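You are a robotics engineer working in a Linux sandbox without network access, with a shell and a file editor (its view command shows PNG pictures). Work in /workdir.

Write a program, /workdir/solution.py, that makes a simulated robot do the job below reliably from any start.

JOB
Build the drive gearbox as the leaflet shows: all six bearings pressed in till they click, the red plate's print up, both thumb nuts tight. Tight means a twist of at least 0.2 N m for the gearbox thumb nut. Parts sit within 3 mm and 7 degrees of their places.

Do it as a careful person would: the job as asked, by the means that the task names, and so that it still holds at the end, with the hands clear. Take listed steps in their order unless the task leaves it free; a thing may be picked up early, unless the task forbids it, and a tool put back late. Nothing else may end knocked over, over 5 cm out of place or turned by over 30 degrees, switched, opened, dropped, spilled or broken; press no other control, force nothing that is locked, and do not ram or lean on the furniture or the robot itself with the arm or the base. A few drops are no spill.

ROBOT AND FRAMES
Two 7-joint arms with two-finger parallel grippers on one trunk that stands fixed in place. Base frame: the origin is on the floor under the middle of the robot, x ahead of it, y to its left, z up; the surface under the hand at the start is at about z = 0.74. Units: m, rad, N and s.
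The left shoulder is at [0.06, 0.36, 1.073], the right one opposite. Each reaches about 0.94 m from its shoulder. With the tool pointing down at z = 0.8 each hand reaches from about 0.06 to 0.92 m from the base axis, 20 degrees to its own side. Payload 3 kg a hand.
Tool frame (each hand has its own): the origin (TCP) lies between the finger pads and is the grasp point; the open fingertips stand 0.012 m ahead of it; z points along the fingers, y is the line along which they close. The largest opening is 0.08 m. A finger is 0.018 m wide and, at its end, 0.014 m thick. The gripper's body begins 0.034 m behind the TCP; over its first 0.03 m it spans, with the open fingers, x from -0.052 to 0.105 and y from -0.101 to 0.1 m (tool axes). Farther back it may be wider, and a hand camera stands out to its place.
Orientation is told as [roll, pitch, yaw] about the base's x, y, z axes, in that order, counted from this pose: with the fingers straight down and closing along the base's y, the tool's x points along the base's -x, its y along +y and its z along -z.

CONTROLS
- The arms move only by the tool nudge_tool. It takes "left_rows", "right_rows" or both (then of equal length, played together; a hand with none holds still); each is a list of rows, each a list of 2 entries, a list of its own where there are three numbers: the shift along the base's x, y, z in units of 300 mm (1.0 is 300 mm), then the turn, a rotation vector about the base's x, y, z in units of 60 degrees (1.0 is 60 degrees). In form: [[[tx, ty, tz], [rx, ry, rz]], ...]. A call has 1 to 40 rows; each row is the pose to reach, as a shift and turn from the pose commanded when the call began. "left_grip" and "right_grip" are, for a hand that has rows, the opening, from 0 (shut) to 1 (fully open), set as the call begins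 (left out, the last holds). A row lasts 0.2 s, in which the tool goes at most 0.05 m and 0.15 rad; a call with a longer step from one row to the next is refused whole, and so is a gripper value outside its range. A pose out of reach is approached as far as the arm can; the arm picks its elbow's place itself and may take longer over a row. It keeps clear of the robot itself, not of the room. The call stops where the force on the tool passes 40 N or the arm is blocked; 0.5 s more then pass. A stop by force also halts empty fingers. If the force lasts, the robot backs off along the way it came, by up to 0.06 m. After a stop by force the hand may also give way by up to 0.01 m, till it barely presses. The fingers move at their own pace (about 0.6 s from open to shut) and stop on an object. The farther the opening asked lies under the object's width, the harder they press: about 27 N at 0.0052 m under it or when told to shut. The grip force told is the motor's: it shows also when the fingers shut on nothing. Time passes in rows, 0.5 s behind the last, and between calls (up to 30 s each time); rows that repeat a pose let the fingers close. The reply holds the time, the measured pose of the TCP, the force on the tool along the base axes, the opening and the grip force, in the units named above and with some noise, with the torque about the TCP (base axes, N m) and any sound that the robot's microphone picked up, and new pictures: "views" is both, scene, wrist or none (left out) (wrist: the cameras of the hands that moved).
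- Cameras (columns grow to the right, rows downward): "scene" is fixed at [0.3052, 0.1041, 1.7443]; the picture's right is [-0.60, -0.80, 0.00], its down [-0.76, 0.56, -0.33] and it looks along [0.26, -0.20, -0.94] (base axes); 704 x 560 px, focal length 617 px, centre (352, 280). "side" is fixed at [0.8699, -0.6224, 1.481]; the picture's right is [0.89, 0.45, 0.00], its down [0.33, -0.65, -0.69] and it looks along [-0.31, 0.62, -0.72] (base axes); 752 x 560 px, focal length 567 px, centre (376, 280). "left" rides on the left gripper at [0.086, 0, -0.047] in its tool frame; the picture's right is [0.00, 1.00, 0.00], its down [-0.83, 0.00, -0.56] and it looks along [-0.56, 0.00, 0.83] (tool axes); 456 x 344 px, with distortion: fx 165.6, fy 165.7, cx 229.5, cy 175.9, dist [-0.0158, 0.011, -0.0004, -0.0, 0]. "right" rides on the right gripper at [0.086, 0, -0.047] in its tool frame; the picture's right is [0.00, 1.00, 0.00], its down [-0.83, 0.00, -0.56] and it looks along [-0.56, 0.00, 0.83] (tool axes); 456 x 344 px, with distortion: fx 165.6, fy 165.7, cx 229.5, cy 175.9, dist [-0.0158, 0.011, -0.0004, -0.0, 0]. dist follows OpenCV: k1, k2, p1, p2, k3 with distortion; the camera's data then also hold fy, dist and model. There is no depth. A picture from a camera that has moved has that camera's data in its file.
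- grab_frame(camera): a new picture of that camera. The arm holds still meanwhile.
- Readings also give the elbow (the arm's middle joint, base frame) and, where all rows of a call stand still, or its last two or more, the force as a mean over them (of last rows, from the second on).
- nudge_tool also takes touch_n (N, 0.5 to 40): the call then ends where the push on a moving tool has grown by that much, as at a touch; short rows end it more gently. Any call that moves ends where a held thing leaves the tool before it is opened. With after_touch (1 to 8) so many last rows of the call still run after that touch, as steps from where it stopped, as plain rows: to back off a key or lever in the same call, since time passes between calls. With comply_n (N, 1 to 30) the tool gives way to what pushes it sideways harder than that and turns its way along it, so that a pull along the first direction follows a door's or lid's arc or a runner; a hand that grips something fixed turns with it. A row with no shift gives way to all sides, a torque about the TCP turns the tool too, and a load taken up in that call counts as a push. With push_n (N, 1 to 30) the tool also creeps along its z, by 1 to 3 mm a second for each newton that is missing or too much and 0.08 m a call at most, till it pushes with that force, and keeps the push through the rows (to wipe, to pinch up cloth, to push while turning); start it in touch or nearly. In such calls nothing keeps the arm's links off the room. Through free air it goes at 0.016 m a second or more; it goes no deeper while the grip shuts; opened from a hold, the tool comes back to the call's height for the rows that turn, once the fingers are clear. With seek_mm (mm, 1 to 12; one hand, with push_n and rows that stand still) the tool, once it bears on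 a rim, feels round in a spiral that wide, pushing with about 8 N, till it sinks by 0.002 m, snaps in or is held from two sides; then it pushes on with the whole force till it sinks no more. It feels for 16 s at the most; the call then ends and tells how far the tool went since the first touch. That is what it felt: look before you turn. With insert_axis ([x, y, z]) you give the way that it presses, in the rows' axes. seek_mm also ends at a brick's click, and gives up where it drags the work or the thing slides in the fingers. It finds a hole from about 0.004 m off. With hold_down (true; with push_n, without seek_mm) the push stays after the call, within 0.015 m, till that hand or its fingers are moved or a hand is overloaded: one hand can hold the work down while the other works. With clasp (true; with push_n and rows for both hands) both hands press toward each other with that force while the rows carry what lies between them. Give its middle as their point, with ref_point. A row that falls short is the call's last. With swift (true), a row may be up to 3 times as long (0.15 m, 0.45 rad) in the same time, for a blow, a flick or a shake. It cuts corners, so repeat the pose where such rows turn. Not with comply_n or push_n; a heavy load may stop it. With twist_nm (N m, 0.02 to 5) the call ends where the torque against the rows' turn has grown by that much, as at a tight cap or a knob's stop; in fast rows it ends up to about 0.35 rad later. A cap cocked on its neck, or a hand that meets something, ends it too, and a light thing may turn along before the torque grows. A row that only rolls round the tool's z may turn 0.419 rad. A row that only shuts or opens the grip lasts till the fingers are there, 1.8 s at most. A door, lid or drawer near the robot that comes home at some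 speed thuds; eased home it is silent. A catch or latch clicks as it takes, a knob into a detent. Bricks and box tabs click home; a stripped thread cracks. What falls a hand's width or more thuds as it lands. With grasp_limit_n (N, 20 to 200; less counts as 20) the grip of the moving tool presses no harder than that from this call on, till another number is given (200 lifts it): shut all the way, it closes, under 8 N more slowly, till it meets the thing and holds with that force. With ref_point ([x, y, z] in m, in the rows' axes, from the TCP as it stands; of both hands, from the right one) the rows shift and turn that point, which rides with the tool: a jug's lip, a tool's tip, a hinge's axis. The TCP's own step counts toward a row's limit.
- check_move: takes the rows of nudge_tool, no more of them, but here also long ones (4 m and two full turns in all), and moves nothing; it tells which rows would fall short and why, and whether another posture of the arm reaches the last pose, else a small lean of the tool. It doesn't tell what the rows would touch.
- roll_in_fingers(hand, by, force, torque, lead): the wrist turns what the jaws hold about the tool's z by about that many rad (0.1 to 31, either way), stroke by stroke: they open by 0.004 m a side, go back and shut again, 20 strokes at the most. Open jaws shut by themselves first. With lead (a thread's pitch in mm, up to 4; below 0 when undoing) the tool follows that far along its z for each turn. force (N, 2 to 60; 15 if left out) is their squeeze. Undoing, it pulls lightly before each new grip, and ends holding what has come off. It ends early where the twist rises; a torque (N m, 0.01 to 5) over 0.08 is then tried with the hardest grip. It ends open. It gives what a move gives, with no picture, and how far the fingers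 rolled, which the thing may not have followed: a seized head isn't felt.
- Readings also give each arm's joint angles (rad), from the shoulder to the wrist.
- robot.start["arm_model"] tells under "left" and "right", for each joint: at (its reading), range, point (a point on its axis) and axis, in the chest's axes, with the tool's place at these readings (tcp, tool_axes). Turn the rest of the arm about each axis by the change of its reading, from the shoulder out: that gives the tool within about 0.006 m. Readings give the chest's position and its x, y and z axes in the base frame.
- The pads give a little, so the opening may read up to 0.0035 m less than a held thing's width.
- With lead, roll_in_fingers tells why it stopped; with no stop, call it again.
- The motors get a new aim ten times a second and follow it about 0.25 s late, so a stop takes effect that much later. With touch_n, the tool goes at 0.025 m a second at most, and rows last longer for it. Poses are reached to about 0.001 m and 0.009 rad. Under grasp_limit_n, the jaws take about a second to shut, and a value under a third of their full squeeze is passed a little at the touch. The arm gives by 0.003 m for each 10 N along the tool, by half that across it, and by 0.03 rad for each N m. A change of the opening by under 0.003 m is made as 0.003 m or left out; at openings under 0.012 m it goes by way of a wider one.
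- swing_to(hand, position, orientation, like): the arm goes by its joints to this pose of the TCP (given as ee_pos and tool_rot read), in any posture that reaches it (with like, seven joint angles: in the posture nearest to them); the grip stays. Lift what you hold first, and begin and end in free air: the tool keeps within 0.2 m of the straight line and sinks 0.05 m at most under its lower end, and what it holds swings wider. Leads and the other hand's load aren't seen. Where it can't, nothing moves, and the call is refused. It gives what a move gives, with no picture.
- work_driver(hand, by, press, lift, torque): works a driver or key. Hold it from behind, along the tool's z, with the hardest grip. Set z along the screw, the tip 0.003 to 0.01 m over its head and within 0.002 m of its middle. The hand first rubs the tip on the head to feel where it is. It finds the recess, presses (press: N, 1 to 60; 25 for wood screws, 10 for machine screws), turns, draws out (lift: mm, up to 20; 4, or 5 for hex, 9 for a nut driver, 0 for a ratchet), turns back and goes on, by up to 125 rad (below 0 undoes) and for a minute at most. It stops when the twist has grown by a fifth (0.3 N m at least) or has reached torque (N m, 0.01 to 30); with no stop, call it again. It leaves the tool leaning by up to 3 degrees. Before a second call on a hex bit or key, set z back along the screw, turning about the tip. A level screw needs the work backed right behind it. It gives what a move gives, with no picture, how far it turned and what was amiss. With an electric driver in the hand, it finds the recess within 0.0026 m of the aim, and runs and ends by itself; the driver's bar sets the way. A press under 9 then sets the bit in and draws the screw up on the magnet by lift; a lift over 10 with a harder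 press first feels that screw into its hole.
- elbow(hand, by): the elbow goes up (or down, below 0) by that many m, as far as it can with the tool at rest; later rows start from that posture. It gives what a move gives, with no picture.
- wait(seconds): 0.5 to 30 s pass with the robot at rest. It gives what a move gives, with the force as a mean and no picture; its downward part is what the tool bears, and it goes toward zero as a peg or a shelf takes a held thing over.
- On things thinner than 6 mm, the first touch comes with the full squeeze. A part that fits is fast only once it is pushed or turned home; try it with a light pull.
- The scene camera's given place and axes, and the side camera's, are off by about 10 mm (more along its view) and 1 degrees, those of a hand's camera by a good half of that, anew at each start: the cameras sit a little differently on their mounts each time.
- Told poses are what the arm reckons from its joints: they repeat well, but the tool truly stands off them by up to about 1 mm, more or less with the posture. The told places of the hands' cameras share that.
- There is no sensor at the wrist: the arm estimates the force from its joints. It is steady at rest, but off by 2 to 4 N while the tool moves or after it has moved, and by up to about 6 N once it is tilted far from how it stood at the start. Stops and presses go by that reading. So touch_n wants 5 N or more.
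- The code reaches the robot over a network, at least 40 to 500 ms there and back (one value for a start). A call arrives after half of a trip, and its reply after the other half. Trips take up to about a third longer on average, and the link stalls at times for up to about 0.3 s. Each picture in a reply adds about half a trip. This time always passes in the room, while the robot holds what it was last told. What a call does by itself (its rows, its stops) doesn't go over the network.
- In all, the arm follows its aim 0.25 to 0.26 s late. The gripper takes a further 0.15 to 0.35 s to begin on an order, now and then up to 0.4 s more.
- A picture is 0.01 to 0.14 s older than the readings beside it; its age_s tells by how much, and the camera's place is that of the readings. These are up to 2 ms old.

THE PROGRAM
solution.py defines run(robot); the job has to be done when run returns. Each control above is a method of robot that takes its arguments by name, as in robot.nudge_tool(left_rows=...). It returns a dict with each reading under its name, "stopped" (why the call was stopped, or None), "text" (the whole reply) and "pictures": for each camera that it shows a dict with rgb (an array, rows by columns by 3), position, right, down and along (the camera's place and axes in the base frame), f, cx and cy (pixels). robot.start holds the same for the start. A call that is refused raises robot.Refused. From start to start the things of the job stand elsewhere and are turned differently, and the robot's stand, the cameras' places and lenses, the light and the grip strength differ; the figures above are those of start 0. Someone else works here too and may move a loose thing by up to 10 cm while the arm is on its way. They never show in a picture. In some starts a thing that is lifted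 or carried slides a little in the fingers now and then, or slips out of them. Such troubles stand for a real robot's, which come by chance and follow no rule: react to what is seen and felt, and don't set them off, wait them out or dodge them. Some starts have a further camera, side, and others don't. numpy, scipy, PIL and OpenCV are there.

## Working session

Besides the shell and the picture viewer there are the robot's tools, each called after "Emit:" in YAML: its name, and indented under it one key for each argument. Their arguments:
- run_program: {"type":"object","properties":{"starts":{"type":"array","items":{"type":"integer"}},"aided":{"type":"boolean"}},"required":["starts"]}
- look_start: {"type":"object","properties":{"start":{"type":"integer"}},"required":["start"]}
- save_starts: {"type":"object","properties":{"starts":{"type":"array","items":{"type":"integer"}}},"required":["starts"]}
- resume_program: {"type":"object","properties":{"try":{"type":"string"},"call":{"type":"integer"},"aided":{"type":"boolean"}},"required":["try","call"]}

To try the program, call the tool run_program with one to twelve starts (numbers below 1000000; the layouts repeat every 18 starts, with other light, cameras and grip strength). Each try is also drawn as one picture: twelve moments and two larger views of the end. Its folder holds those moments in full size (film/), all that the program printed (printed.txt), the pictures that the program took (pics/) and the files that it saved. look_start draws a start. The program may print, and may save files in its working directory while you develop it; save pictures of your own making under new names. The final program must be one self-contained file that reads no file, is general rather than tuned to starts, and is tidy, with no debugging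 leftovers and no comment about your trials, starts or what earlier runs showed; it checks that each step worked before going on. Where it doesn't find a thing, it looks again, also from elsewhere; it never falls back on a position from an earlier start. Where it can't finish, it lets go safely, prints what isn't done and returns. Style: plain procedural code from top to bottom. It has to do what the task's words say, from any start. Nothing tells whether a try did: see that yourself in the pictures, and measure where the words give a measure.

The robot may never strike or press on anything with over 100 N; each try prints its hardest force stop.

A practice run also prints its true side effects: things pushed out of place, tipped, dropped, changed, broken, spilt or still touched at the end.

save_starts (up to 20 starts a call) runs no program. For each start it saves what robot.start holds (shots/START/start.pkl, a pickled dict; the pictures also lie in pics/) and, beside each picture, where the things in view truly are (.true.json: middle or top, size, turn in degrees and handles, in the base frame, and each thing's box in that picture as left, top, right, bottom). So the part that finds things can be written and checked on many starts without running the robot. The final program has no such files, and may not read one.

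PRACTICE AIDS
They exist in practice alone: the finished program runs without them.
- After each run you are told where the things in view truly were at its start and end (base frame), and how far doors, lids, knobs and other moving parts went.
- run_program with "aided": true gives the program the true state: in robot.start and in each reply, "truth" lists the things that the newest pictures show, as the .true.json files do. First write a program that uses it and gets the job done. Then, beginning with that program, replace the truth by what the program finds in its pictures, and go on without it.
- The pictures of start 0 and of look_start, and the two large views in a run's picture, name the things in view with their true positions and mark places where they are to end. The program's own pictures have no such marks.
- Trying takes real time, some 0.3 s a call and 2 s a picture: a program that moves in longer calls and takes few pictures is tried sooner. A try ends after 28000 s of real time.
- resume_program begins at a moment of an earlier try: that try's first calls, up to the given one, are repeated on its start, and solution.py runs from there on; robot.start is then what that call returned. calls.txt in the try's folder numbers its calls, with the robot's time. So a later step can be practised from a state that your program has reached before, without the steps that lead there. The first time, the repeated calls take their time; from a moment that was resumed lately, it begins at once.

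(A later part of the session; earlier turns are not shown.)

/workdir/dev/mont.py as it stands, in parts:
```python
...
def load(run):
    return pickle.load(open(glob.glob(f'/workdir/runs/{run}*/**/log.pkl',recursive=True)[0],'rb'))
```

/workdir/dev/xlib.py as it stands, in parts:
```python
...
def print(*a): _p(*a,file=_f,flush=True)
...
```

```bash
cd /workdir; cat dev/vis0.py; cat dev/xlib.py
```

```text
import numpy as np, cv2
from scipy.spatial.transform import Rotation as Rot
from scipy.optimize import least_squares
def camera(pic, cal=None):
    A = np.array([pic['right'], pic['down'], pic['along']], float).T
    u,_,vt = np.linalg.svd(A); A=u@vt
    c = np.array(pic['position'], float)
    if cal is not None:
        c = c + A@cal[:3]; A = A@Rot.from_rotvec(cal[3:6]).as_matrix()
    return c, A
def project(pic, X, cal=None):
    c, A = camera(pic, cal)
    q = (np.asarray(X)-c)@A
    z = np.maximum(q[...,2],1e-3)
    x, y = q[...,0]/z, q[...,1]/z
    if 'dist' in pic:
        k1,k2,p1,p2,k3 = pic['dist']; r2=np.minimum(x*x+y*y,4)
        s = 1+k1*r2+k2*r2*r2+k3*r2**3
        x, y = x*s+2*p1*x*y+p2*(r2+2*x*x), y*s+p1*(r2+2*y*y)+2*p2*x*y
    return np.stack([pic['f']*x+pic['cx'], pic.get('fy',pic['f'])*y+pic['cy']],-1)
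def sample(img, uv):
    sh=uv.shape[:-1]; m=uv.reshape(-1,sh[-1],2).astype(np.float32)
    return cv2.remap(img, m[...,0], m[...,1], cv2.INTER_CUBIC, borderMode=cv2.BORDER_REPLICATE).reshape(*sh,-1)
def ortho(pic, centre, half, z, res=0.0002, cal=None, yaw=0):
    hx,hy = half if np.ndim(half) else (half,half)
    gx,gy = np.meshgrid(np.arange(-hx,hx,res), -np.arange(-hy,hy,res))
    c,s=np.cos(yaw),np.sin(yaw)
    X = np.stack([centre[0]+c*gx-s*gy, centre[1]+s*gx+c*gy, np.full_like(gx,z)],-1)
    return sample(pic['rgb'], project(pic,X,cal))
def circle(c, r, z, n=48):
    a=np.arange(n)*2*np.pi/n
    return np.c_[c[0]+r*np.cos(a), c[1]+r*np.sin(a), np.full(n,z)], np.c_[-np.sin(a),np.cos(a),np.zeros(n)]
def line(a,b,n):
    a,b=np.array(a,float),np.array(b,float); t=(np.arange(n)[:,None]+.5)/n
    return a+(b-a)*t, np.tile((b-a)/np.linalg.norm(b-a),(n,1))
def join(l): return np.vstack([a for a,b in l]), np.vstack([b for a,b in l])
def place(PT, x,y,yaw):
    R=Rot.from_euler('z',yaw).as_matrix(); return PT[0]@R.T+[x,y,0], PT[1]@R.T
def match(pic, P, T, cal, reach):
    img=pic.setdefault('fl', np.sqrt(pic['rgb'].astype(np.float32)/255)) if 'fl' not in pic else pic['fl']
    uv=project(pic,P,cal); t=project(pic,P+T*1e-4,cal)-uv; t/=np.linalg.norm(t,axis=1)[:,None]+1e-12
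    n=np.c_[t[:,1],-t[:,0]]
    s=np.arange(-reach-1,reach+1.01,0.5)
    prof=sum(sample(img, uv[:,None]+s[None,:,None]*n[:,None]+k*t[:,None]) for k in (-1,0,1))/3
    g=np.linalg.norm(prof[:,2:]-prof[:,:-2],axis=2); s=s[1:-1]
    k=np.argmax(g[:,1:-1],1)+1; i=np.arange(len(k))
    a,b,c=g[i,k-1],g[i,k],g[i,k+1]
    ok=(b>=a)&(b>=c)&(b>0.02)
    off=s[k]+0.5*np.clip(0.5*(a-c)/np.minimum(a-2*b+c,-1e-9),-1,1)
    h,w=img.shape[:2]; ok&=(uv[:,0]>4)&(uv[:,0]<w-5)&(uv[:,1]>4)&(uv[:,1]<h-5)
    return uv+off[:,None]*n, n, ok*np.minimum(b/0.06,1)
def fit(x0, views, reaches=(8,5,3,2,2), prior=None):
    """views: function x -> list of (pic,P,T,cal)"""
    x=np.array(x0,float)
    for reach in reaches:
        M=[match(p,P,T,cal,reach) for p,P,T,cal in views(x)]
        def res(x):
            r=[w*np.sum((project(p,P,cal)-q)*n,1) for (p,P,T,cal),(q,n,w) in zip(views(x),M)]
            return np.concatenate(r+([prior(x)] if prior else []))
        o=least_squares(res,x,loss='cauchy',f_scale=max(0.3,reach/6),x_scale='jac',diff_step=None); x=o.x
    r=res(x); return x, np.median(np.abs(r[r!=0])), o
def draw(pic,P,cal,k=2,img=None):
    im=cv2.resize(pic['rgb'][:,:,::-1],None,fx=k,fy=k,interpolation=cv2.INTER_CUBIC) if img is None else img
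    for u in project(pic,P,cal):
        if abs(u).max()<2000: cv2.circle(im,tuple(np.round(((u+.5)*k-.5)*16).astype(int)),12,(255,0,255),-1,cv2.LINE_AA,4)
    return im
def unproject(pic, uv, z, cal=None):
    c,A=camera(pic,cal)
    x=(uv[0]-pic['cx'])/pic['f']; y=(uv[1]-pic['cy'])/pic.get('fy',pic['f'])
    d=A@[x,y,1]; X=c+d*(z-c[2])/d[2]
    for _ in range(4):
        e=np.array(uv)-project(pic,X,cal); x+=e[0]/pic['f']; y+=e[1]/pic['f']
        d=A@[x,y,1]; X=c+d*(z-c[2])/d[2]
    return X
def ring_find(pic, c, z, cal, half=0.02):
    res=0.0005; im=ortho(pic,c,half+0.017,z,res,cal).astype(np.float32).mean(2)
    g=np.arange(-30,31)*res; r=np.hypot(*np.meshgrid(g,g))
    t=np.where((r>0.0096)&(r<0.012),0,1).astype(np.float32); m=((r>0.006)&(r<0.015)).astype(np.float32)
    s=np.nan_to_num(cv2.matchTemplate(im,t,cv2.TM_CCOEFF_NORMED,mask=m),posinf=0,neginf=0)
    i,j=np.unravel_index(s.argmax(),s.shape)
    return np.array([c[0]-half-0.017+(j+30)*res, c[1]+half+0.017-(i+30)*res]), s.max()
def ring_points(pic,c,z,cal,r0=0.0108):
    """pixels on the middle line of the dark seal"""
    lum=(pic['rgb'].astype(np.float32)/255).mean(2)
    for it in range(3):
        a=np.arange(48)*2*np.pi/48; s=np.linspace(-0.003,0.003,25); d=np.c_[np.cos(a),np.sin(a),0*a]
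        X=np.r_[c[:2],z]+d[:,None]*(r0+s)[None,:,None]
        p=sample(lum,project(pic,X,cal))[...,0]
        bg=p[:,:1]+(p[:,-1:]-p[:,:1])*np.linspace(0,1,25)
        w=np.maximum(1-p/bg,0); w=np.maximum(w-0.3*w.max(1,keepdims=True),0); off=(w*s).sum(1)/(w.sum(1)+1e-9)
        co=np.linalg.lstsq(np.c_[d[:,:2],np.ones(48)],off,rcond=None)[0]
        pts=np.r_[c[:2],z]+d*(r0+off)[:,None]
        c=c[:2]+co[:2]; r0+=co[2]
    return c,r0,project(pic,pts,cal),np.std(off-np.c_[d[:,:2],np.ones(48)]@co)
import numpy as np, cv2, pickle, time
from scipy.spatial.transform import Rotation as Rot
np.set_printoptions(precision=4,suppress=True,linewidth=200)
_f=open('out.txt','w')
_p=print
def print(*a): _p(*a,file=_f,flush=True)
R0 = np.diag([-1., 1., -1.])
class S: robot=None; last=None; log=[]; aim={}
CAL={'right':np.array([-0.54,4.49,6.61,-4.24,0.58,-11.2])/1000,'left':np.array([3.54,-2.06,17.61,4.49,8.36,-0.55])/1000}
def note(r):
    S.last = {**(S.last or {}), **{k:v for k,v in r.items() if k!='pictures'}}
    return r
def pose(h):
    return np.array(S.last[h+'_ee_pos']), Rot.from_euler('xyz', S.last[h+'_tool_rot']).as_matrix()
def Rz(a): return Rot.from_euler('z', a).as_matrix()
def short(r,h):
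    extra=[l[:230] for l in r['text'].split('\n') if not l.startswith(('left_','right_','chest','time:','left joints','right joints','stops so far'))]
    return f"p={np.round(np.array(r[h+'_ee_pos'])*1000,1)} yaw={r[h+'_tool_rot'][2]} F={r[h+'_contact_force']} Tz={r[h+'_wrist_torque'][2]} w={r[h+'_grip_width']*1000:.1f} g={r[h+'_gripper_force']} {extra or ''}"
def go(h, p=None, yaw=None, R=None, grip=None, v=0.04, w=0.13, hold=0, say=True, d=None, n=None, **kw):
    p0,Rc=S.aim[h]
    if p is None: p=p0+(d if d is not None else 0)
    p=np.array(p,float)
    if R is None: R = Rz(yaw) if yaw is not None else Rc
    dd=p-p0; rv=Rot.from_matrix(R@Rc.T).as_rotvec()
    n = n or max(1, int(np.ceil(max(np.linalg.norm(dd)/v, np.linalg.norm(rv)/w)-1e-6)))
    rows=[[list(dd*(i+1)/n/0.3), list(rv*(i+1)/n/(np.pi/3))] for i in range(n)]
    a = {h+'_rows': rows+[rows[-1]]*hold}
    if grip is not None: a[h+'_grip']=grip/0.08
    r = note(S.robot.nudge_tool(**a, **kw))
    S.aim[h]=pose(h) if r['stopped'] or 'push_n' in kw else (p,R)
    if say or r['stopped']: print(h[0],np.round(p*1000,1),kw or '','->',short(r,h))
    return r
def fine(h,p,yaw=None,tol=0.0003):
    p=np.array(p,float); go(h,p,yaw,say=False,v=0.02,hold=1)
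    for i in range(3):
        e=p-pose(h)[0]
        if np.linalg.norm(e[:2])<tol: break
        go(h,d=e*0.8,say=False)
    print('fine',i,np.round((pose(h)[0]-p)*1000,1))
def snap(cam, tag):
    r = note(S.robot.grab_frame(camera=cam))
    S.log.append(dict(tag=tag, cam=cam, pic=dict(r['pictures'][cam]), read=dict(S.last)))
    pickle.dump(S.log, open('log.pkl','wb'))
    return r['pictures'][cam]
def begin(robot):
    S.robot=robot; S.last=None; S.log=[]; note(robot.start)
    S.aim={h:pose(h) for h in ('left','right')}
def base_model(p,cal,x,y,yaw,z=0.754,holes=True):
    L2,W2,r,d,th,ox=0.096,0.0356,0.0144,0.0403,0.009,0.0023
    c=Rot.from_euler('z',-yaw).apply(camera(p,cal)[0]-[x,y,0])
    l=[circle((k*d,0),r,z,32) for k in(-1,0,1) if holes]
    for s in (-1,1):
        zz=z-th*(s*c[1]>0.035); l.append(line((ox-L2+.008,s*W2,zz),(ox+L2-.008,s*W2,zz),30))
        zz=z-th*(s*c[0]>0.095); l.append(line((ox+s*L2,-W2+.008,zz),(ox+s*L2,W2-.008,zz),12))
    return place(join(l),x,y,yaw)
def see_base(h,B,tag='base',holes=True):
    p=snap(h,tag); B2,e,o=fit(B,lambda y:[(p,*base_model(p,CAL[h],*y,holes=holes),CAL[h])],(4,2,1.5,1.5)); print('base',np.round(B2*1000,2),round(e,2)); return B2
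def see_ring(h,c,z,tag='ring'):
    p=snap(h,tag); c,s=ring_find(p,c,z,CAL[h]); c,r,pts,e=ring_points(p,c,z,CAL[h],0.0104); print('ring',np.round(c*1000,2),round(r*1000,2),round(e*1000,2),round(s,2)); return c
def onbase(B,x,y=0): return B[:2]+Rz(B[2])[:2,:2]@[x,y]

def see_disc(h,c,z,r=0.0045,tag='shaft'):
    p=snap(h,tag); res=0.00025; half=0.012
    im=ortho(p,c,half,z,res,CAL[h]).astype(np.float32)+1
    g=im[...,2]/im[...,0]*np.sqrt(im.mean(2))
    k=np.hypot(*np.meshgrid(*[np.arange(-24,25)*res]*2)); t=(k<r)/(k<r).sum()-((k>r)&(k<0.006))/((k>r)&(k<0.006)).sum()
    s=cv2.filter2D(g,-1,t.astype(np.float32))[32:-32,32:-32]; i,j=np.unravel_index(s.argmax(),s.shape)
    c2=np.array([c[0]-half+(j+32)*res,c[1]+half-(i+32)*res]); print('disc',np.round(c2*1000,2)); return c2
def hexagon(c,a,z,af=0.013,n=5):
    R=af/np.sqrt(3); v=[(c[0]+R*np.cos(a+k*np.pi/3),c[1]+R*np.sin(a+k*np.pi/3),z) for k in range(7)]
    return join([line(np.array(v[k])*.9+np.array(v[k+1])*.1,np.array(v[k])*.1+np.array(v[k+1])*.9,n) for k in range(6)])
def see_hex(h,c,a,z,r,tag='hex'):
    p=snap(h,tag); x,e,o=fit([*c,a],lambda x:[(p,*join([hexagon(x[:2],x[2],z)]),CAL[h])],(2.5,1.5,1.5)); print('hex',np.round(x[:2]*1000,2),np.degrees(x[2]-a),round(e,2)); return x[:2]
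def plate_model(p,cal,x,y,yaw,z):
    L2,W2,r,d,ox,th=0.09375,0.0289,0.0143,0.04054,0.0032,0.006
    c=Rot.from_euler('z',-yaw).apply(camera(p,cal)[0]-[x,y,0])
    l=[circle((k*d,0),r,z,32) for k in(-1,0,1)]+[circle((-0.0758,-0.0139),0.003,z,16),circle((0.0823,0.014),0.003,z,16)]
    for s in (-1,1):
        zz=z-th*(s*c[1]>0.028); l.append(line((ox-L2+.008,s*W2,zz),(ox+L2-.008,s*W2,zz),30))
        zz=z-th*(s*c[0]>0.093); l.append(line((ox+s*L2,-W2+.008,zz),(ox+s*L2,W2-.008,zz),12))
    return place(join(l),x,y,yaw)
def see_plate(h,B,z,tag='plate'):
    p=snap(h,tag); B2,e,o=fit(B,lambda y:[(p,*plate_model(p,CAL[h],*y,z),CAL[h])],(5,3,2,1.5,1.5)); print('plate',np.round(B2*1000,2),round(e,2)); return B2
```

```bash
cd /workdir; cat dev/e7.py; cat dev/c4.py; cat dev/mont.py; ls shots shots/3 shots/3/pics; cat runs/008_start3/out.txt | tail -60
```

```text
def run(robot):
    begin(robot); h='right'
    go('left',[0.40,0.45,1.0],0,grip=0.08,say=False)
    B=np.array([0.5807,-0.0838,-1.528]); b=(0.6492,-0.3205); D=0.0525
    go(h,[*b,0.85],0,grip=D+0.014,say=False)
    fine(h,[*b,0.7565]); go(h,grip=0,hold=3)
    go(h,[*b,0.85],say=False); t=onbase(B,0.04055); Y=-1.53+0.5
    go(h,[*t,0.85],Y,say=False,hold=1); B=see_base(h,B,holes=False); t=onbase(B,0.04055)
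    fine(h,[*t,0.812+0.0165+0.003])
    go(h,[*t,0.802],v=0.003,say=False); r=go(h,[*t,0.7955],v=0.0015,hold=1)
    if pose(h)[0][2]>0.797:
        for i in range(4):
            Y-=np.radians(17); go(h,yaw=Y,w=np.radians(3),hold=1)
            if pose(h)[0][2]<0.797: break
    go(h,[*t,0.784],v=0.0015,hold=1)
    go(h,grip=D+0.01,hold=2,say=False); go(h,[*t,0.87],say=False); snap(h,'rel')
    P=np.array([0.7547,-0.0358,-1.634])
    c=onbase(P,0.0032,-0.009)
    go(h,[c[0]-0.01,c[1],0.87],P[2],grip=0.08,say=False); go(h,[*c,0.80],say=False,hold=1); P=see_plate(h,P,0.7597)
    c=onbase(P,0.0032,-0.009)
    go(h,[*c,0.78],P[2],v=0.005); go(h,[*c,0.766],v=0.002,hold=1)
    for i in range(6):
        r=go(h,d=[0.002,0,0],n=2,hold=1)
        if r['stopped'] or r[h+'_contact_force'][0]<-5: break
    go(h,[*c,0.766],v=0.002,hold=1); snap(h,'pre')
    go(h,grip=0,hold=3); p=pose(h)[0]; hz=0.7597-p[2]
    go(h,d=[-0.01,0,0.01],v=0.005); go(h,[c[0]-0.02,c[1],0.85],v=0.02)
    t=onbase(B,0.0032); go(h,[*t,0.85],B[2],v=0.02,hold=1); p,R=pose(h)
    H=see_plate(h,np.r_[onbase(np.r_[p[:2],B[2]],-0.0032),B[2]],p[2]+hz,'held'); B=see_base(h,B,holes=False)
    t=p[:2]+B[:2]-H[:2]
    fine(h,[*t,0.8035+0.006-hz+0.003],S.last[h+'_tool_rot'][2]+B[2]-H[2]); snap(h,'over')
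    go(h,d=[0,0,-0.007],v=0.001,hold=1);go(h,d=[0,0,-0.004],v=0.001,hold=1); go(h,[*t,0.7885-hz],v=0.002,hold=1); snap(h,'in')
    go(h,grip=0.075,hold=2); go(h,[*t,0.87],say=False); snap(h,'rel')
    for h,k,b in (('right',2,(0.7745,-0.3635)),('left',0,(0.446,0.149)),('left',1,(0.578,0.0544))):
        if k==0: go('right',[0.40,-0.45,1.0],0,grip=0.08,say=False)
        go(h,[*b,0.87],0,grip=0.045,say=False); go(h,[*b,0.80],say=False)
        c=see_ring(h,b,0.7485)
        fine(h,[*c,0.757]); p=pose(h)[0]; off=c-p[:2]; hz=0.7485-p[2]
        go(h,grip=0,hold=3)
        go(h,[*c,0.86],say=False); t=onbase(B,(k-1)*0.04055)
        go(h,[*t,0.86],B[2] if h=='right' else B[2],say=False,hold=1)
        B=see_plate(h,B,0.7895); t=onbase(B,(k-1)*0.04055)
        fine(h,[*t,(0.812 if k==2 else 0.794)+0.009-hz+0.003]); snap(h,'over')
        go(h,d=[0,0,-0.006],v=0.001,hold=1)
        if k==2: go(h,[*t,0.808],v=0.002,hold=1)
        go(h,[*t,0.803],v=0.001,hold=1);go(h,[*t,0.801],v=0.001,hold=1)
        go(h,grip=0.042,hold=2,say=False); go(h,d=[0,0,0.012],say=False); snap(h,'rel')
        go(h,grip=0.014,hold=3,say=False); go(h,[*t,0.806])
        for i in range(6): 
            r=go(h,d=[0,0,-0.0025],n=2,hold=2)
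            if r['stopped'] or 'heard' in r['text'] or r[h+'_contact_force'][2]>30: break
        go(h,[*t,0.87],say=False); snap(h,'rel')
import sys; sys.path.insert(0,'/workdir/dev')
from mont import *; from vis0 import *
np.set_printoptions(precision=2,suppress=True,linewidth=160)
L=load('004')
for h,b in (('right',(0.462,-0.13)),('left',(0.446,0.149))):
  pics=[l['pic'] for l in L if l['cam']==h and l['tag']=='cal']
  cal=np.zeros(6); B=np.r_[b,0.749]
  for it in range(3):
    obs=[]
    for i,p in enumerate(pics):
        c,s=ring_find(p,B,B[2],cal)
        c,r,pts,e=ring_points(p,c,B[2],cal,0.0104)
        obs.append((i,project(p,np.r_[c,B[2]],cal)))
        if it==2: print(i,(c-B[:2])*1000,round(r*1000,2),round(e*1000,2),round(s,2),obs[-1][1])
    res=lambda x:np.concatenate([project(pics[i],x[6:],x[:6])-u for i,u in obs])
    o=least_squares(res,np.r_[cal,B],x_scale=0.01,loss='soft_l1'); cal=o.x[:6]; B=o.x[6:]
  print(h,o.x*1000, np.abs(o.fun).mean(), np.sqrt(np.diag(np.linalg.inv(o.jac.T@o.jac)))*0.15*1000)
  np.save(f'dev/cal3{h[0]}.npy',cal)
cv2.imwrite('v/a.png',mont([l['pic']['rgb'][170:,130:330,::-1] for l in L if l['tag']=='shut'],2,4))
import sys,pickle,cv2,numpy as np,glob
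def mont(ims,cols,scale=1):
    ims=[cv2.resize(i,None,fx=scale,fy=scale,interpolation=cv2.INTER_CUBIC) if scale!=1 else i for i in ims]
    h=max(i.shape[0] for i in ims); w=max(i.shape[1] for i in ims)
    ims=[cv2.copyMakeBorder(i,0,h-i.shape[0],0,w-i.shape[1],0) for i in ims]
    while len(ims)%cols: ims.append(np.zeros_like(ims[0]))
    return np.vstack([np.hstack(ims[i:i+cols]) for i in range(0,len(ims),cols)])
def load(run):
    return pickle.load(open(glob.glob(f'/workdir/runs/{run}*/**/log.pkl',recursive=True)[0],'rb'))
shots:
0
1
10
11
12
13
14
15
16
17
2
3
4
5
6
7
8
9

shots/3:
pics
start.pkl

shots/3/pics:
000_left.json
000_left.png
000_left.true.json
000_right.json
000_right.png
000_right.true.json
000_scene.json
000_scene.png
000_scene.true.json
000_side.json
000_side.png
000_side.true.json
fine 2 [ 0.5 -0.4  0.5]
r [ 684.7 -113.   756.1]  -> p=[ 685.5 -112.7  756.3] yaw=-0.007 F=[0.8, 1.7, -2.5] Tz=0.33 w=19.5 g=38.9 
base [  580.36   -83.69 -1529.7 ] 0.05
fine 2 [-0.2 -0.1  0.4]
r [578.7 -43.2 795.5]  -> p=[579.7 -42.7 798.6] yaw=-1.033 F=[-1.4, 0.1, 5.1] Tz=0.21 w=19.5 g=38.6 
r [578.7 -43.2 795.5]  -> p=[579.7 -43.3 797.8] yaw=-1.332 F=[-1.0, -0.1, 3.2] Tz=0.39 w=19.5 g=39.0 
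r [578.7 -43.2 795.5]  -> p=[579.6 -43.5 797.7] yaw=-1.627 F=[0.1, 0.4, 3.7] Tz=0.13 w=19.5 g=39.1 
r [578.7 -43.2 795.5]  -> p=[578.8 -43.  796.1] yaw=-1.922 F=[0.2, 1.8, -0.9] Tz=0.33 w=19.5 g=39.5 
r [578.7 -43.2 783. ]  -> p=[579.6 -43.1 785. ] yaw=-1.923 F=[-0.2, 1.3, 2.7] Tz=0.32 w=19.5 g=38.7 
r [578.7 -43.2 783. ]  -> p=[579.7 -42.9 783.9] yaw=-1.923 F=[0.7, 2.2, -0.2] Tz=0.22 w=31.5 g=0.1 
fine 1 [ 0.2 -0.2  1.2]
r [ 620.  -245.   756.7]  -> p=[ 620.1 -244.5  757.4] yaw=-0.002 F=[0.0, 0.6, -1.4] Tz=0.2 w=28.6 g=38.6 
base [  580.38   -83.16 -1528.94] 0.07
fine 2 [0.2 0.7 0. ]
r [580.4 -83.2 795.5]  -> p=[581.1 -83.1 799.3] yaw=-1.031 F=[-3.1, 0.2, 5.5] Tz=0.19 w=28.6 g=38.5 
r [580.4 -83.2 795.5]  -> p=[581.2 -82.9 799.6] yaw=-1.33 F=[1.5, 0.8, 5.6] Tz=0.32 w=28.6 g=38.6 
r [580.4 -83.2 795.5]  -> p=[581.6 -82.9 799.5] yaw=-1.623 F=[-0.1, 0.5, 4.2] Tz=0.18 w=28.6 g=38.9 
r [580.4 -83.2 795.5]  -> p=[581.1 -82.7 795.2] yaw=-1.916 F=[0.5, 0.6, -2.2] Tz=0.3 w=28.6 g=39.2 
r [580.4 -83.2 783. ]  -> p=[581.2 -82.9 786.5] yaw=-1.925 F=[0.4, -0.2, 6.0] Tz=0.28 w=28.6 g=39.1 
r [580.4 -83.2 783. ]  -> p=[581.3 -82.9 786.6] yaw=-1.925 F=[-0.4, 0.8, -0.8] Tz=0.26 w=42.6 g=0.0 
fine 0 [0.  0.1 0.5]
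r [ 648.  -323.5  756.5]  -> p=[ 648.  -323.3  757. ] yaw=-0.005 F=[-0.8, 1.1, -0.3] Tz=0.35 w=49.3 g=39.1 
r [ 648.  -323.5  850. ]  -> p=[ 647.7 -322.9  844.5] yaw=-0.003 F=[0.3, 2.4, -3.5] Tz=0.21 w=20.4 g=0.1 ['stopped in row 3 (right hand): the held thing left the tool; the commanded pose is now the measured one']
base [  580.76   -84.54 -1529.51] 0.06
fine 0 [-0.2 -0.1  0. ]
r [ 582.4 -125.1  802. ]  -> p=[ 586.  -123.3  824.5] yaw=-1.028 F=[-0.9, -0.7, 3.3] Tz=0.21 w=0.0 g=26.8 ['stopped in row 10 (right hand): the force on the tool passed its limit at 47 N (the readings are from after the stop); the commanded pose is now the measured one']
r [ 582.4 -125.1  795.5]  -> p=[ 588.3 -123.5  824.4] yaw=-1.03 F=[-0.8, 1.5, 5.8] Tz=0.1 w=0.0 g=27.5 ['stopped in row 14 (right hand): the force on the tool passed its limit at 42 N (the readings are from after the stop); the commanded pose is now the measured one']
r [ 588.3 -123.5  824.4]  -> p=[ 588.1 -122.7  824.4] yaw=-1.325 F=[-1.9, -1.0, 5.0] Tz=0.02 w=0.0 g=27.2 
r [ 588.3 -123.5  824.4]  -> p=[ 587.6 -123.3  824.5] yaw=-1.623 F=[-1.2, 1.8, 6.0] Tz=0.21 w=0.0 g=27.1 
r [ 588.3 -123.5  824.4]  -> p=[ 587.9 -123.3  824.4] yaw=-1.918 F=[-0.2, 0.2, 4.7] Tz=0.19 w=0.0 g=27.1 
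r [ 588.3 -123.5  824.4]  -> p=[ 587.4 -123.5  824.4] yaw=-2.215 F=[-0.5, -0.3, 3.4] Tz=0.2 w=0.0 g=27.2 
r [ 582.4 -125.1  783. ]  -> p=[ 589.1 -124.4  824.3] yaw=-2.217 F=[0.5, -0.9, 6.2] Tz=0.29 w=0.0 g=27.1 ['stopped in row 13 (right hand): the force on the tool passed its limit at 43 N (the readings are from after the stop); the commanded pose is now the measured one']
r [ 589.1 -124.4  824.3]  -> p=[ 589.  -124.7  824.3] yaw=-2.218 F=[0.5, 0.5, -1.0] Tz=0.27 w=62.7 g=0.0 
fine 2 [-0.5 -0.1 -0.3]
l [514.7 192.8 770. ]  -> p=[514.3 192.9 769.5] yaw=0.003 F=[1.0, 0.9, -0.4] Tz=0.08 w=15.0 g=39.0 
base [  581.41   -83.23 -1527.86] 0.21
fine 2 [ 0.9  0.5 -0.2]
l [564.1  -8.7 830. ]  -> p=[563.8  -9.4 829.9] yaw=0.003 F=[-1.8, -0.6, 0.8] Tz=-0.04 w=15.0 g=39.2 
l [564.1  -8.7 826. ]  -> p=[563.8  -9.1 826.5] yaw=0.003 F=[-1.4, -1.7, 0.2] Tz=0.13 w=15.0 g=39.3 
l [564.1  -8.7 790. ]  -> p=[563.4  -9.2 790.3] yaw=0.003 F=[1.9, -1.6, 1.5] Tz=0.13 w=15.0 g=38.7 
l [564.1  -8.7 782. ]  -> p=[563.8  -9.5 783.5] yaw=0.003 F=[-1.5, -4.3, 5.6] Tz=0.09 w=15.0 g=38.4 
l [564.1  -8.7 782. ]  -> p=[563.6  -9.3 783.4] yaw=0.003 F=[0.1, -0.3, 1.8] Tz=0.14 w=29.8 g=0.1 
fine 0 [-0.1 -0.2  0. ]
l [418.5 -78.  770. ]  -> p=[418.4 -78.2 770.1] yaw=-0.001 F=[0.7, -0.5, 1.2] Tz=0.11 w=15.0 g=38.7 
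base [  581.32   -85.5  -1524.3 ] 0.19
fine 2 [ 0.6 -0.4 -0. ]
l [ 599.4 -166.9  830. ]  -> p=[ 599.5 -166.5  829.7] yaw=-0.001 F=[0.6, 0.6, 2.1] Tz=0.04 w=15.0 g=38.9 
l [ 599.4 -166.9  826. ]  -> p=[ 599.6 -166.9  826.1] yaw=-0.001 F=[-0.7, 0.3, 0.3] Tz=0.21 w=15.0 g=38.8 
l [ 599.4 -166.9  790. ]  -> p=[ 599.5 -166.2  790. ] yaw=-0.001 F=[-0.4, 1.2, 1.0] Tz=0.09 w=15.0 g=38.6 
l [ 599.4 -166.9  782. ]  -> p=[ 599.4 -166.6  784. ] yaw=-0.001 F=[1.1, 2.0, 4.1] Tz=0.13 w=15.0 g=39.0 
l [ 599.4 -166.9  782. ]  -> p=[ 599.3 -166.6  784. ] yaw=-0.001 F=[1.8, 1.1, 0.1] Tz=0.13 w=29.9 g=0.0 
```

View /workdir/start0/pics/000_scene.png

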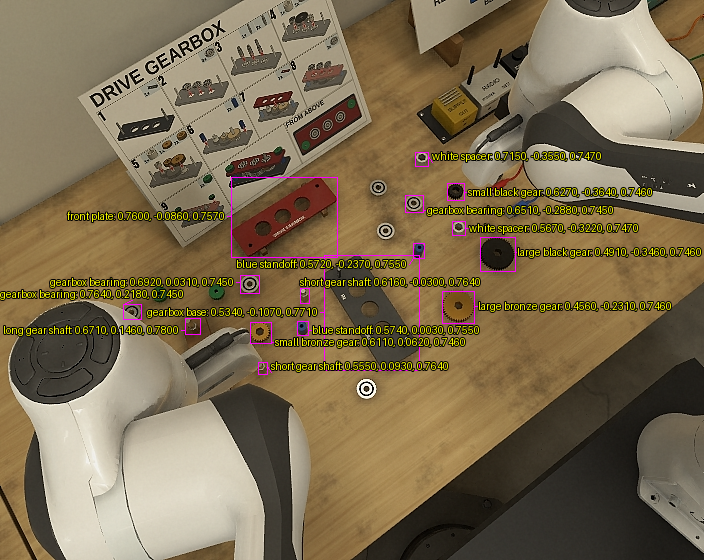

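View /workdir/start0/pics/000_side.png

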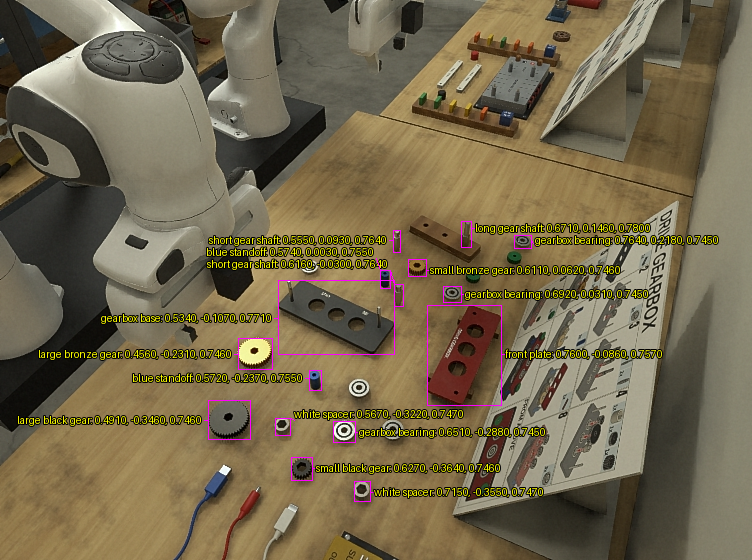

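```bash
cd /workdir; python3 -c "
import pickle,numpy as np
for s in (0,3,7):
    d=pickle.load(open(f'shots/{s}/start.pkl','rb'))
    print(s,[k for k in d.keys()])
    if s==0:
        print(d['text'])
        for h in ('left','right'):
            print(h); 
            m=d['arm_model'][h]
            print(m)
    print(d['chest position'],d['chest axes'], d['left_ee_pos'], d['right_ee_pos'])
"; ls runs/009_start3 runs/009_start3/film; cat runs/009_start3/out.txt | head -40
```

```text
0 ['stopped', 'text', 'time', 'left_ee_pos', 'left_tool_rot', 'left_contact_force', 'left_wrist_torque', 'left_grip_width', 'left_gripper_force', 'left_joint angles', 'left_elbow', 'right_ee_pos', 'right_tool_rot', 'right_contact_force', 'right_wrist_torque', 'right_grip_width', 'right_gripper_force', 'right_joint angles', 'right_elbow', 'chest position', 'chest axes', 'pictures', 'arm_model']
time: 0.0
left_ee_pos: [0.4853, 0.1895, 1.0737]
left_tool_rot: [-0.002, -0.002, 0.002]
left_contact_force: [0.0, 0.0, 0.0]
left_wrist_torque: [0.0, 0.0, 0.0]
left_grip_width: 0.0799
left_gripper_force: 0.0
left_joint angles: [0.234, -0.271, 0.14, 2.358, 0.044, 1.051, 0.347]
left_elbow: [0.052, 0.3499, 1.3991]
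right_ee_pos: [0.5292, -0.3417, 1.0186]
right_tool_rot: [0.0, 0.0, 0.0]
right_contact_force: [0.0, 0.0, 0.0]
right_wrist_torque: [0.0, 0.0, 0.0]
right_grip_width: 0.0799
right_gripper_force: 0.0
right_joint angles: [0.028, -0.168, 0.01, 2.403, 0.002, 0.904, 0.038]
right_elbow: [0.089, -0.358, 1.3981]
chest position: [0.0001, -0.0001, 1.0729]
chest axes: [[1.0, 0.0004, 0.0], [-0.0004, 1.0, 0.0], [0.0, 0.0, 1.0]]
left
{'at': [0.2344, -0.2707, 0.13928, 2.35811, 0.04363, 1.05051, 0.34819], 'range': [[-2.86234, 2.86234], [-1.72788, 1.72788], [-2.86234, 2.86234], [0.10472, 3.03687], [-2.86234, 2.86234], [-0.57596, 3.12414], [-3.64774, 2.07694]], 'point': [[0.06, 0.36, 0.0], [0.06, 0.36, 0.0], [-0.0222, 0.3796, 0.3045], [0.0517, 0.3502, 0.3263], [0.4025, 0.2194, 0.2075], [0.4025, 0.2194, 0.2075], [0.4854, 0.1894, 0.1007]], 'axis': [[0.0, 0.0, -1.0], [0.2323, 0.9726, 0.0], [0.2602, -0.0621, -0.9636], [0.3601, 0.9322, 0.0371], [-0.8166, 0.2957, 0.4958], [0.3401, 0.9404, -0.0007], [-0.0012, 0.0012, 1.0]], 'slides': [False, False, False, False, False, False, False], 'tcp': [0.4855, 0.1892, 0.0007], 'tool_axes': [[-1.0, -0.0011, -0.0012], [-0.0011, 1.0, -0.0012], [0.0012, -0.0012, -1.0]]}
right
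{'at': [0.02862, -0.16668, 0.00995, 2.40419, 0.00209, 0.90443, 0.03805], 'range': [[-2.86234, 2.86234], [-1.72788, 1.72788], [-2.86234, 2.86234], [0.10472, 3.03687], [-2.86234, 2.86234], [-0.57596, 3.12414], [-3.64774, 2.07694]], 'point': [[0.06, -0.36, 0.0], [0.06, -0.36, 0.0], [0.0076, -0.3615, 0.3116], [0.0889, -0.3584, 0.3253], [0.4414, -0.3451, 0.1527], [0.4414, -0.3451, 0.1527], [0.5293, -0.3419, 0.0457]], 'axis': [[0.0, 0.0, 1.0], [-0.0285, 0.9996, 0.0], [-0.1659, -0.0047, 0.9861], [-0.0383, 0.9993, -0.0016], [0.7853, 0.0291, -0.6184], [-0.037, 0.9993, 0.0], [-0.0003, 0.0, -1.0]], 'slides': [False, False, False, False, False, False, False], 'tcp': [0.5293, -0.3419, -0.0543], 'tool_axes': [[-1.0, 0.001, 0.0003], [0.001, 1.0, 0.0], [-0.0003, 0.0, -1.0]]}
[0.0001, -0.0001, 1.0729] [[1.0, 0.0004, 0.0], [-0.0004, 1.0, 0.0], [0.0, 0.0, 1.0]] [0.4853, 0.1895, 1.0737] [0.5292, -0.3417, 1.0186]
3 ['stopped', 'text', 'time', 'left_ee_pos', 'left_tool_rot', 'left_contact_force', 'left_wrist_torque', 'left_grip_width', 'left_gripper_force', 'left_joint angles', 'left_elbow', 'right_ee_pos', 'right_tool_rot', 'right_contact_force', 'right_wrist_torque', 'right_grip_width', 'right_gripper_force', 'right_joint angles', 'right_elbow', 'chest position', 'chest axes', 'pictures', 'arm_model']
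[0.0001, -0.0001, 1.0729] [[1.0, 0.0004, 0.0], [-0.0004, 1.0, 0.0], [0.0, 0.0, 1.0]] [0.5199, 0.2709, 1.006] [0.4854, -0.2561, 1.0855]
7 ['stopped', 'text', 'time', 'left_ee_pos', 'left_tool_rot', 'left_contact_force', 'left_wrist_torque', 'left_grip_width', 'left_gripper_force', 'left_joint angles', 'left_elbow', 'right_ee_pos', 'right_tool_rot', 'right_contact_force', 'right_wrist_torque', 'right_grip_width', 'right_gripper_force', 'right_joint angles', 'right_elbow', 'chest position', 'chest axes', 'pictures', 'arm_model']
[-0.0002, 0.0001, 1.073] [[1.0, 0.0, 0.0], [0.0, 1.0, 0.0], [0.0, 0.0, 1.0]] [0.5373, 0.2816, 1.0385] [0.5103, -0.2103, 1.0119]
runs/009_start3:
calls.txt
film
film.png
log.pkl
out.txt
pics
printed.txt
solution.py

runs/009_start3/film:
00_409s.png
01_432s.png
02_455s.png
03_506s.png
04_535s.png
05_564s.png
06_594s.png
07_627s.png
08_664s.png
09_736s.png
10_777s.png
11_794s.png
fine 0 [-0.2 -0.1 -0.5]
r [ 649.2 -320.5  756.5]  -> p=[ 649.  -320.5  756.3] yaw=0.0 F=[0.1, 2.2, -0.7] Tz=0.08 w=0.0 g=27.2 
base [  579.04   -86.13 -1553.49] 0.09
fine 0 [-0.1 -0.   0.1]
r [ 579.7 -126.7  802. ]  -> p=[ 583.9 -125.6  824.1] yaw=-1.028 F=[0.0, 1.1, -0.5] Tz=0.31 w=0.6 g=0.1 ['stopped in row 10 (right hand): the force on the tool passed its limit at 49 N (the readings are from after the stop); the commanded pose is now the measured one']
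r [ 579.7 -126.7  795.5]  -> p=[ 585.7 -125.6  824.2] yaw=-1.03 F=[1.2, 0.8, 4.0] Tz=0.31 w=0.0 g=0.0 ['stopped in row 13 (right hand): the force on the tool passed its limit at 44 N (the readings are from after the stop); the commanded pose is now the measured one']
r [ 585.7 -125.6  824.2]  -> p=[ 584.7 -127.1  827.2] yaw=-1.242 F=[-2.3, 2.3, -0.2] Tz=0.18 w=0.0 g=0.0 ['right hand out of reach, approached as far as the arm can: row 6 (row 6: joint 1, 7 at its end (1 is at the shoulder); short by 0.002 m and 0.087 rad)']
r [ 585.7 -125.6  824.2]  -> p=[ 585.2 -129.3  828.7] yaw=-1.272 F=[-1.1, 2.6, -0.1] Tz=0.07 w=0.0 g=0.1 ['right hand out of reach, approached as far as the arm can: row 2 (row 2: joint 1, 7 at its end (1 is at the shoulder); short by 0.002 m and 0.07 rad)']
r [ 585.7 -125.6  824.2]  -> p=[ 585.6 -131.6  829.6] yaw=-1.295 F=[-1.6, 2.0, 1.2] Tz=0.22 w=0.0 g=0.0 ['right hand out of reach, approached as far as the arm can: row 2 (row 2: joint 1, 7 at its end (1 is at the shoulder); short by 0.002 m and 0.07 rad)']
r [ 585.7 -125.6  824.2]  -> p=[ 585.4 -133.2  830.8] yaw=-1.32 F=[-0.3, 3.0, 0.2] Tz=0.31 w=0.0 g=0.1 ['right hand out of reach, approached as far as the arm can: row 2 (row 2: joint 1, 7 at its end (1 is at the shoulder); short by 0.002 m and 0.07 rad)']
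r [ 579.7 -126.7  784. ]  -> p=[ 585.3 -134.4  823.9] yaw=-1.316 F=[-2.7, 0.1, 17.0] Tz=0.44 w=0.1 g=0.1 ['right hand out of reach, approached as far as the arm can: row 13 (row 13: joint 1, 7 at its end (1 is at the shoulder); short by 0.004 m and 0.017 rad)']
plate [  754.3    -36.24 -1634.5 ] 0.19
r [745.1 -38.9 780. ]  -> p=[739.1 -51.9 857.6] yaw=-0.75 F=[-0.3, 0.8, -1.2] Tz=0.22 w=80.0 g=0.1 
r [745.1 -38.9 766. ]  -> p=[738.9 -52.  843.8] yaw=-0.75 F=[-0.1, 1.9, -1.8] Tz=0.18 w=80.0 g=0.0 
r [747.1 -38.9 766. ]  -> p=[741.4 -53.8 843.5] yaw=-0.75 F=[-0.4, 3.1, -1.7] Tz=0.11 w=80.0 g=0.0 
r [749.1 -38.9 766. ]  -> p=[741.9 -54.1 843.2] yaw=-0.75 F=[0.2, 2.9, -1.1] Tz=0.18 w=80.0 g=0.0 
r [751.1 -38.9 766. ]  -> p=[743.9 -55.3 843.4] yaw=-0.759 F=[0.4, 2.8, -0.8] Tz=0.09 w=80.0 g=0.1 
r [753.1 -38.9 766. ]  -> p=[745.  -56.5 843.4] yaw=-0.759 F=[1.3, 2.4, -1.0] Tz=0.21 w=80.0 g=0.1 
r [755.1 -38.9 766. ]  -> p=[746.5 -58.3 843.2] yaw=-0.759 F=[0.7, 2.9, -1.8] Tz=0.38 w=80.0 g=0.0 
r [757.1 -38.9 766. ]  -> p=[748.3 -59.8 843.2] yaw=-0.765 F=[0.5, 1.4, -1.7] Tz=0.18 w=80.0 g=0.1 
r [745.1 -38.9 766. ]  -> p=[736.6 -59.6 843.3] yaw=-0.764 F=[1.0, 1.3, -1.4] Tz=0.29 w=80.0 g=0.1 
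r [745.1 -38.9 766. ]  -> p=[736.6 -59.5 843.2] yaw=-0.764 F=[1.0, 1.2, -1.2] Tz=0.27 w=0.0 g=30.3 
r [735.1 -38.9 776. ]  -> p=[726.5 -60.2 852.8] yaw=-0.766 F=[1.5, -0.4, -1.5] Tz=0.26 w=0.0 g=30.3 
r [725.1 -38.9 850. ]  -> p=[716.6 -60.6 927.2] yaw=-0.766 F=[-2.4, 2.4, -2.4] Tz=0.08 w=0.0 g=30.5 
r [579.1 -89.3 850. ]  -> p=[ 570.8 -110.5  927.5] yaw=-0.689 F=[-0.3, 2.4, -2.4] Tz=0.38 w=0.0 g=30.5 
plate [  570.4   -105.62 -1553.47] 0.38
base [  579.41   -85.86 -1553.26] 0.18
fine 2 [-0.6 -0.8  1. ]
r [588.4 -70.  812.4]  -> p=[579.3 -90.8 889.9] yaw=0.178 F=[0.3, 1.2, 0.6] Tz=0.11 w=0.0 g=30.5 
r [588.4 -70.  808.4]  -> p=[579.5 -90.9 886. ] yaw=0.178 F=[1.6, 2.4, 0.7] Tz=0.3 w=0.0 g=30.5 
r [579.8 -90.7 872. ]  -> p=[ 571.  -112.   949.4] yaw=0.178 F=[0.6, 1.9, -1.9] Tz=0.17 w=0.0 g=30.3 
r [579.8 -90.7 872. ]  -> p=[ 571.  -112.   949.5] yaw=0.178 F=[0.8, 2.1, -2.0] Tz=0.16 w=75.5 g=0.0 
ring [ 774.23 -363.17] 10.39 0.08 0.84
fine 2 [-0.3  0.3  1. ]
r [ 782.9 -341.9  680.7]  -> p=[ 774.  -363.1  758.2] yaw=0.867 F=[0.3, -1.1, 0.6] Tz=0.3 w=30.2 g=38.2 
plate [  576.87   -87.13 -1587.23] 0.53
fine 2 [ 0.1 -0.   3.3]
r [ 584.8 -107.3  753. ]  -> p=[ 575.9 -128.1  830.1] yaw=-0.684 F=[1.6, 1.3, 0.3] Tz=0.17 w=30.2 g=38.9 
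r [ 576.2 -127.7  808. ]  -> p=[ 568.  -148.8  885.2] yaw=-0.684 F=[-0.7, 1.0, -1.4] Tz=0.21 w=30.2 g=39.0 
r [ 576.2 -127.7  803. ]  -> p=[ 567.4 -148.5  880.7] yaw=-0.684 F=[0.2, 0.6, -0.5] Tz=0.15 w=30.2 g=38.7 
```

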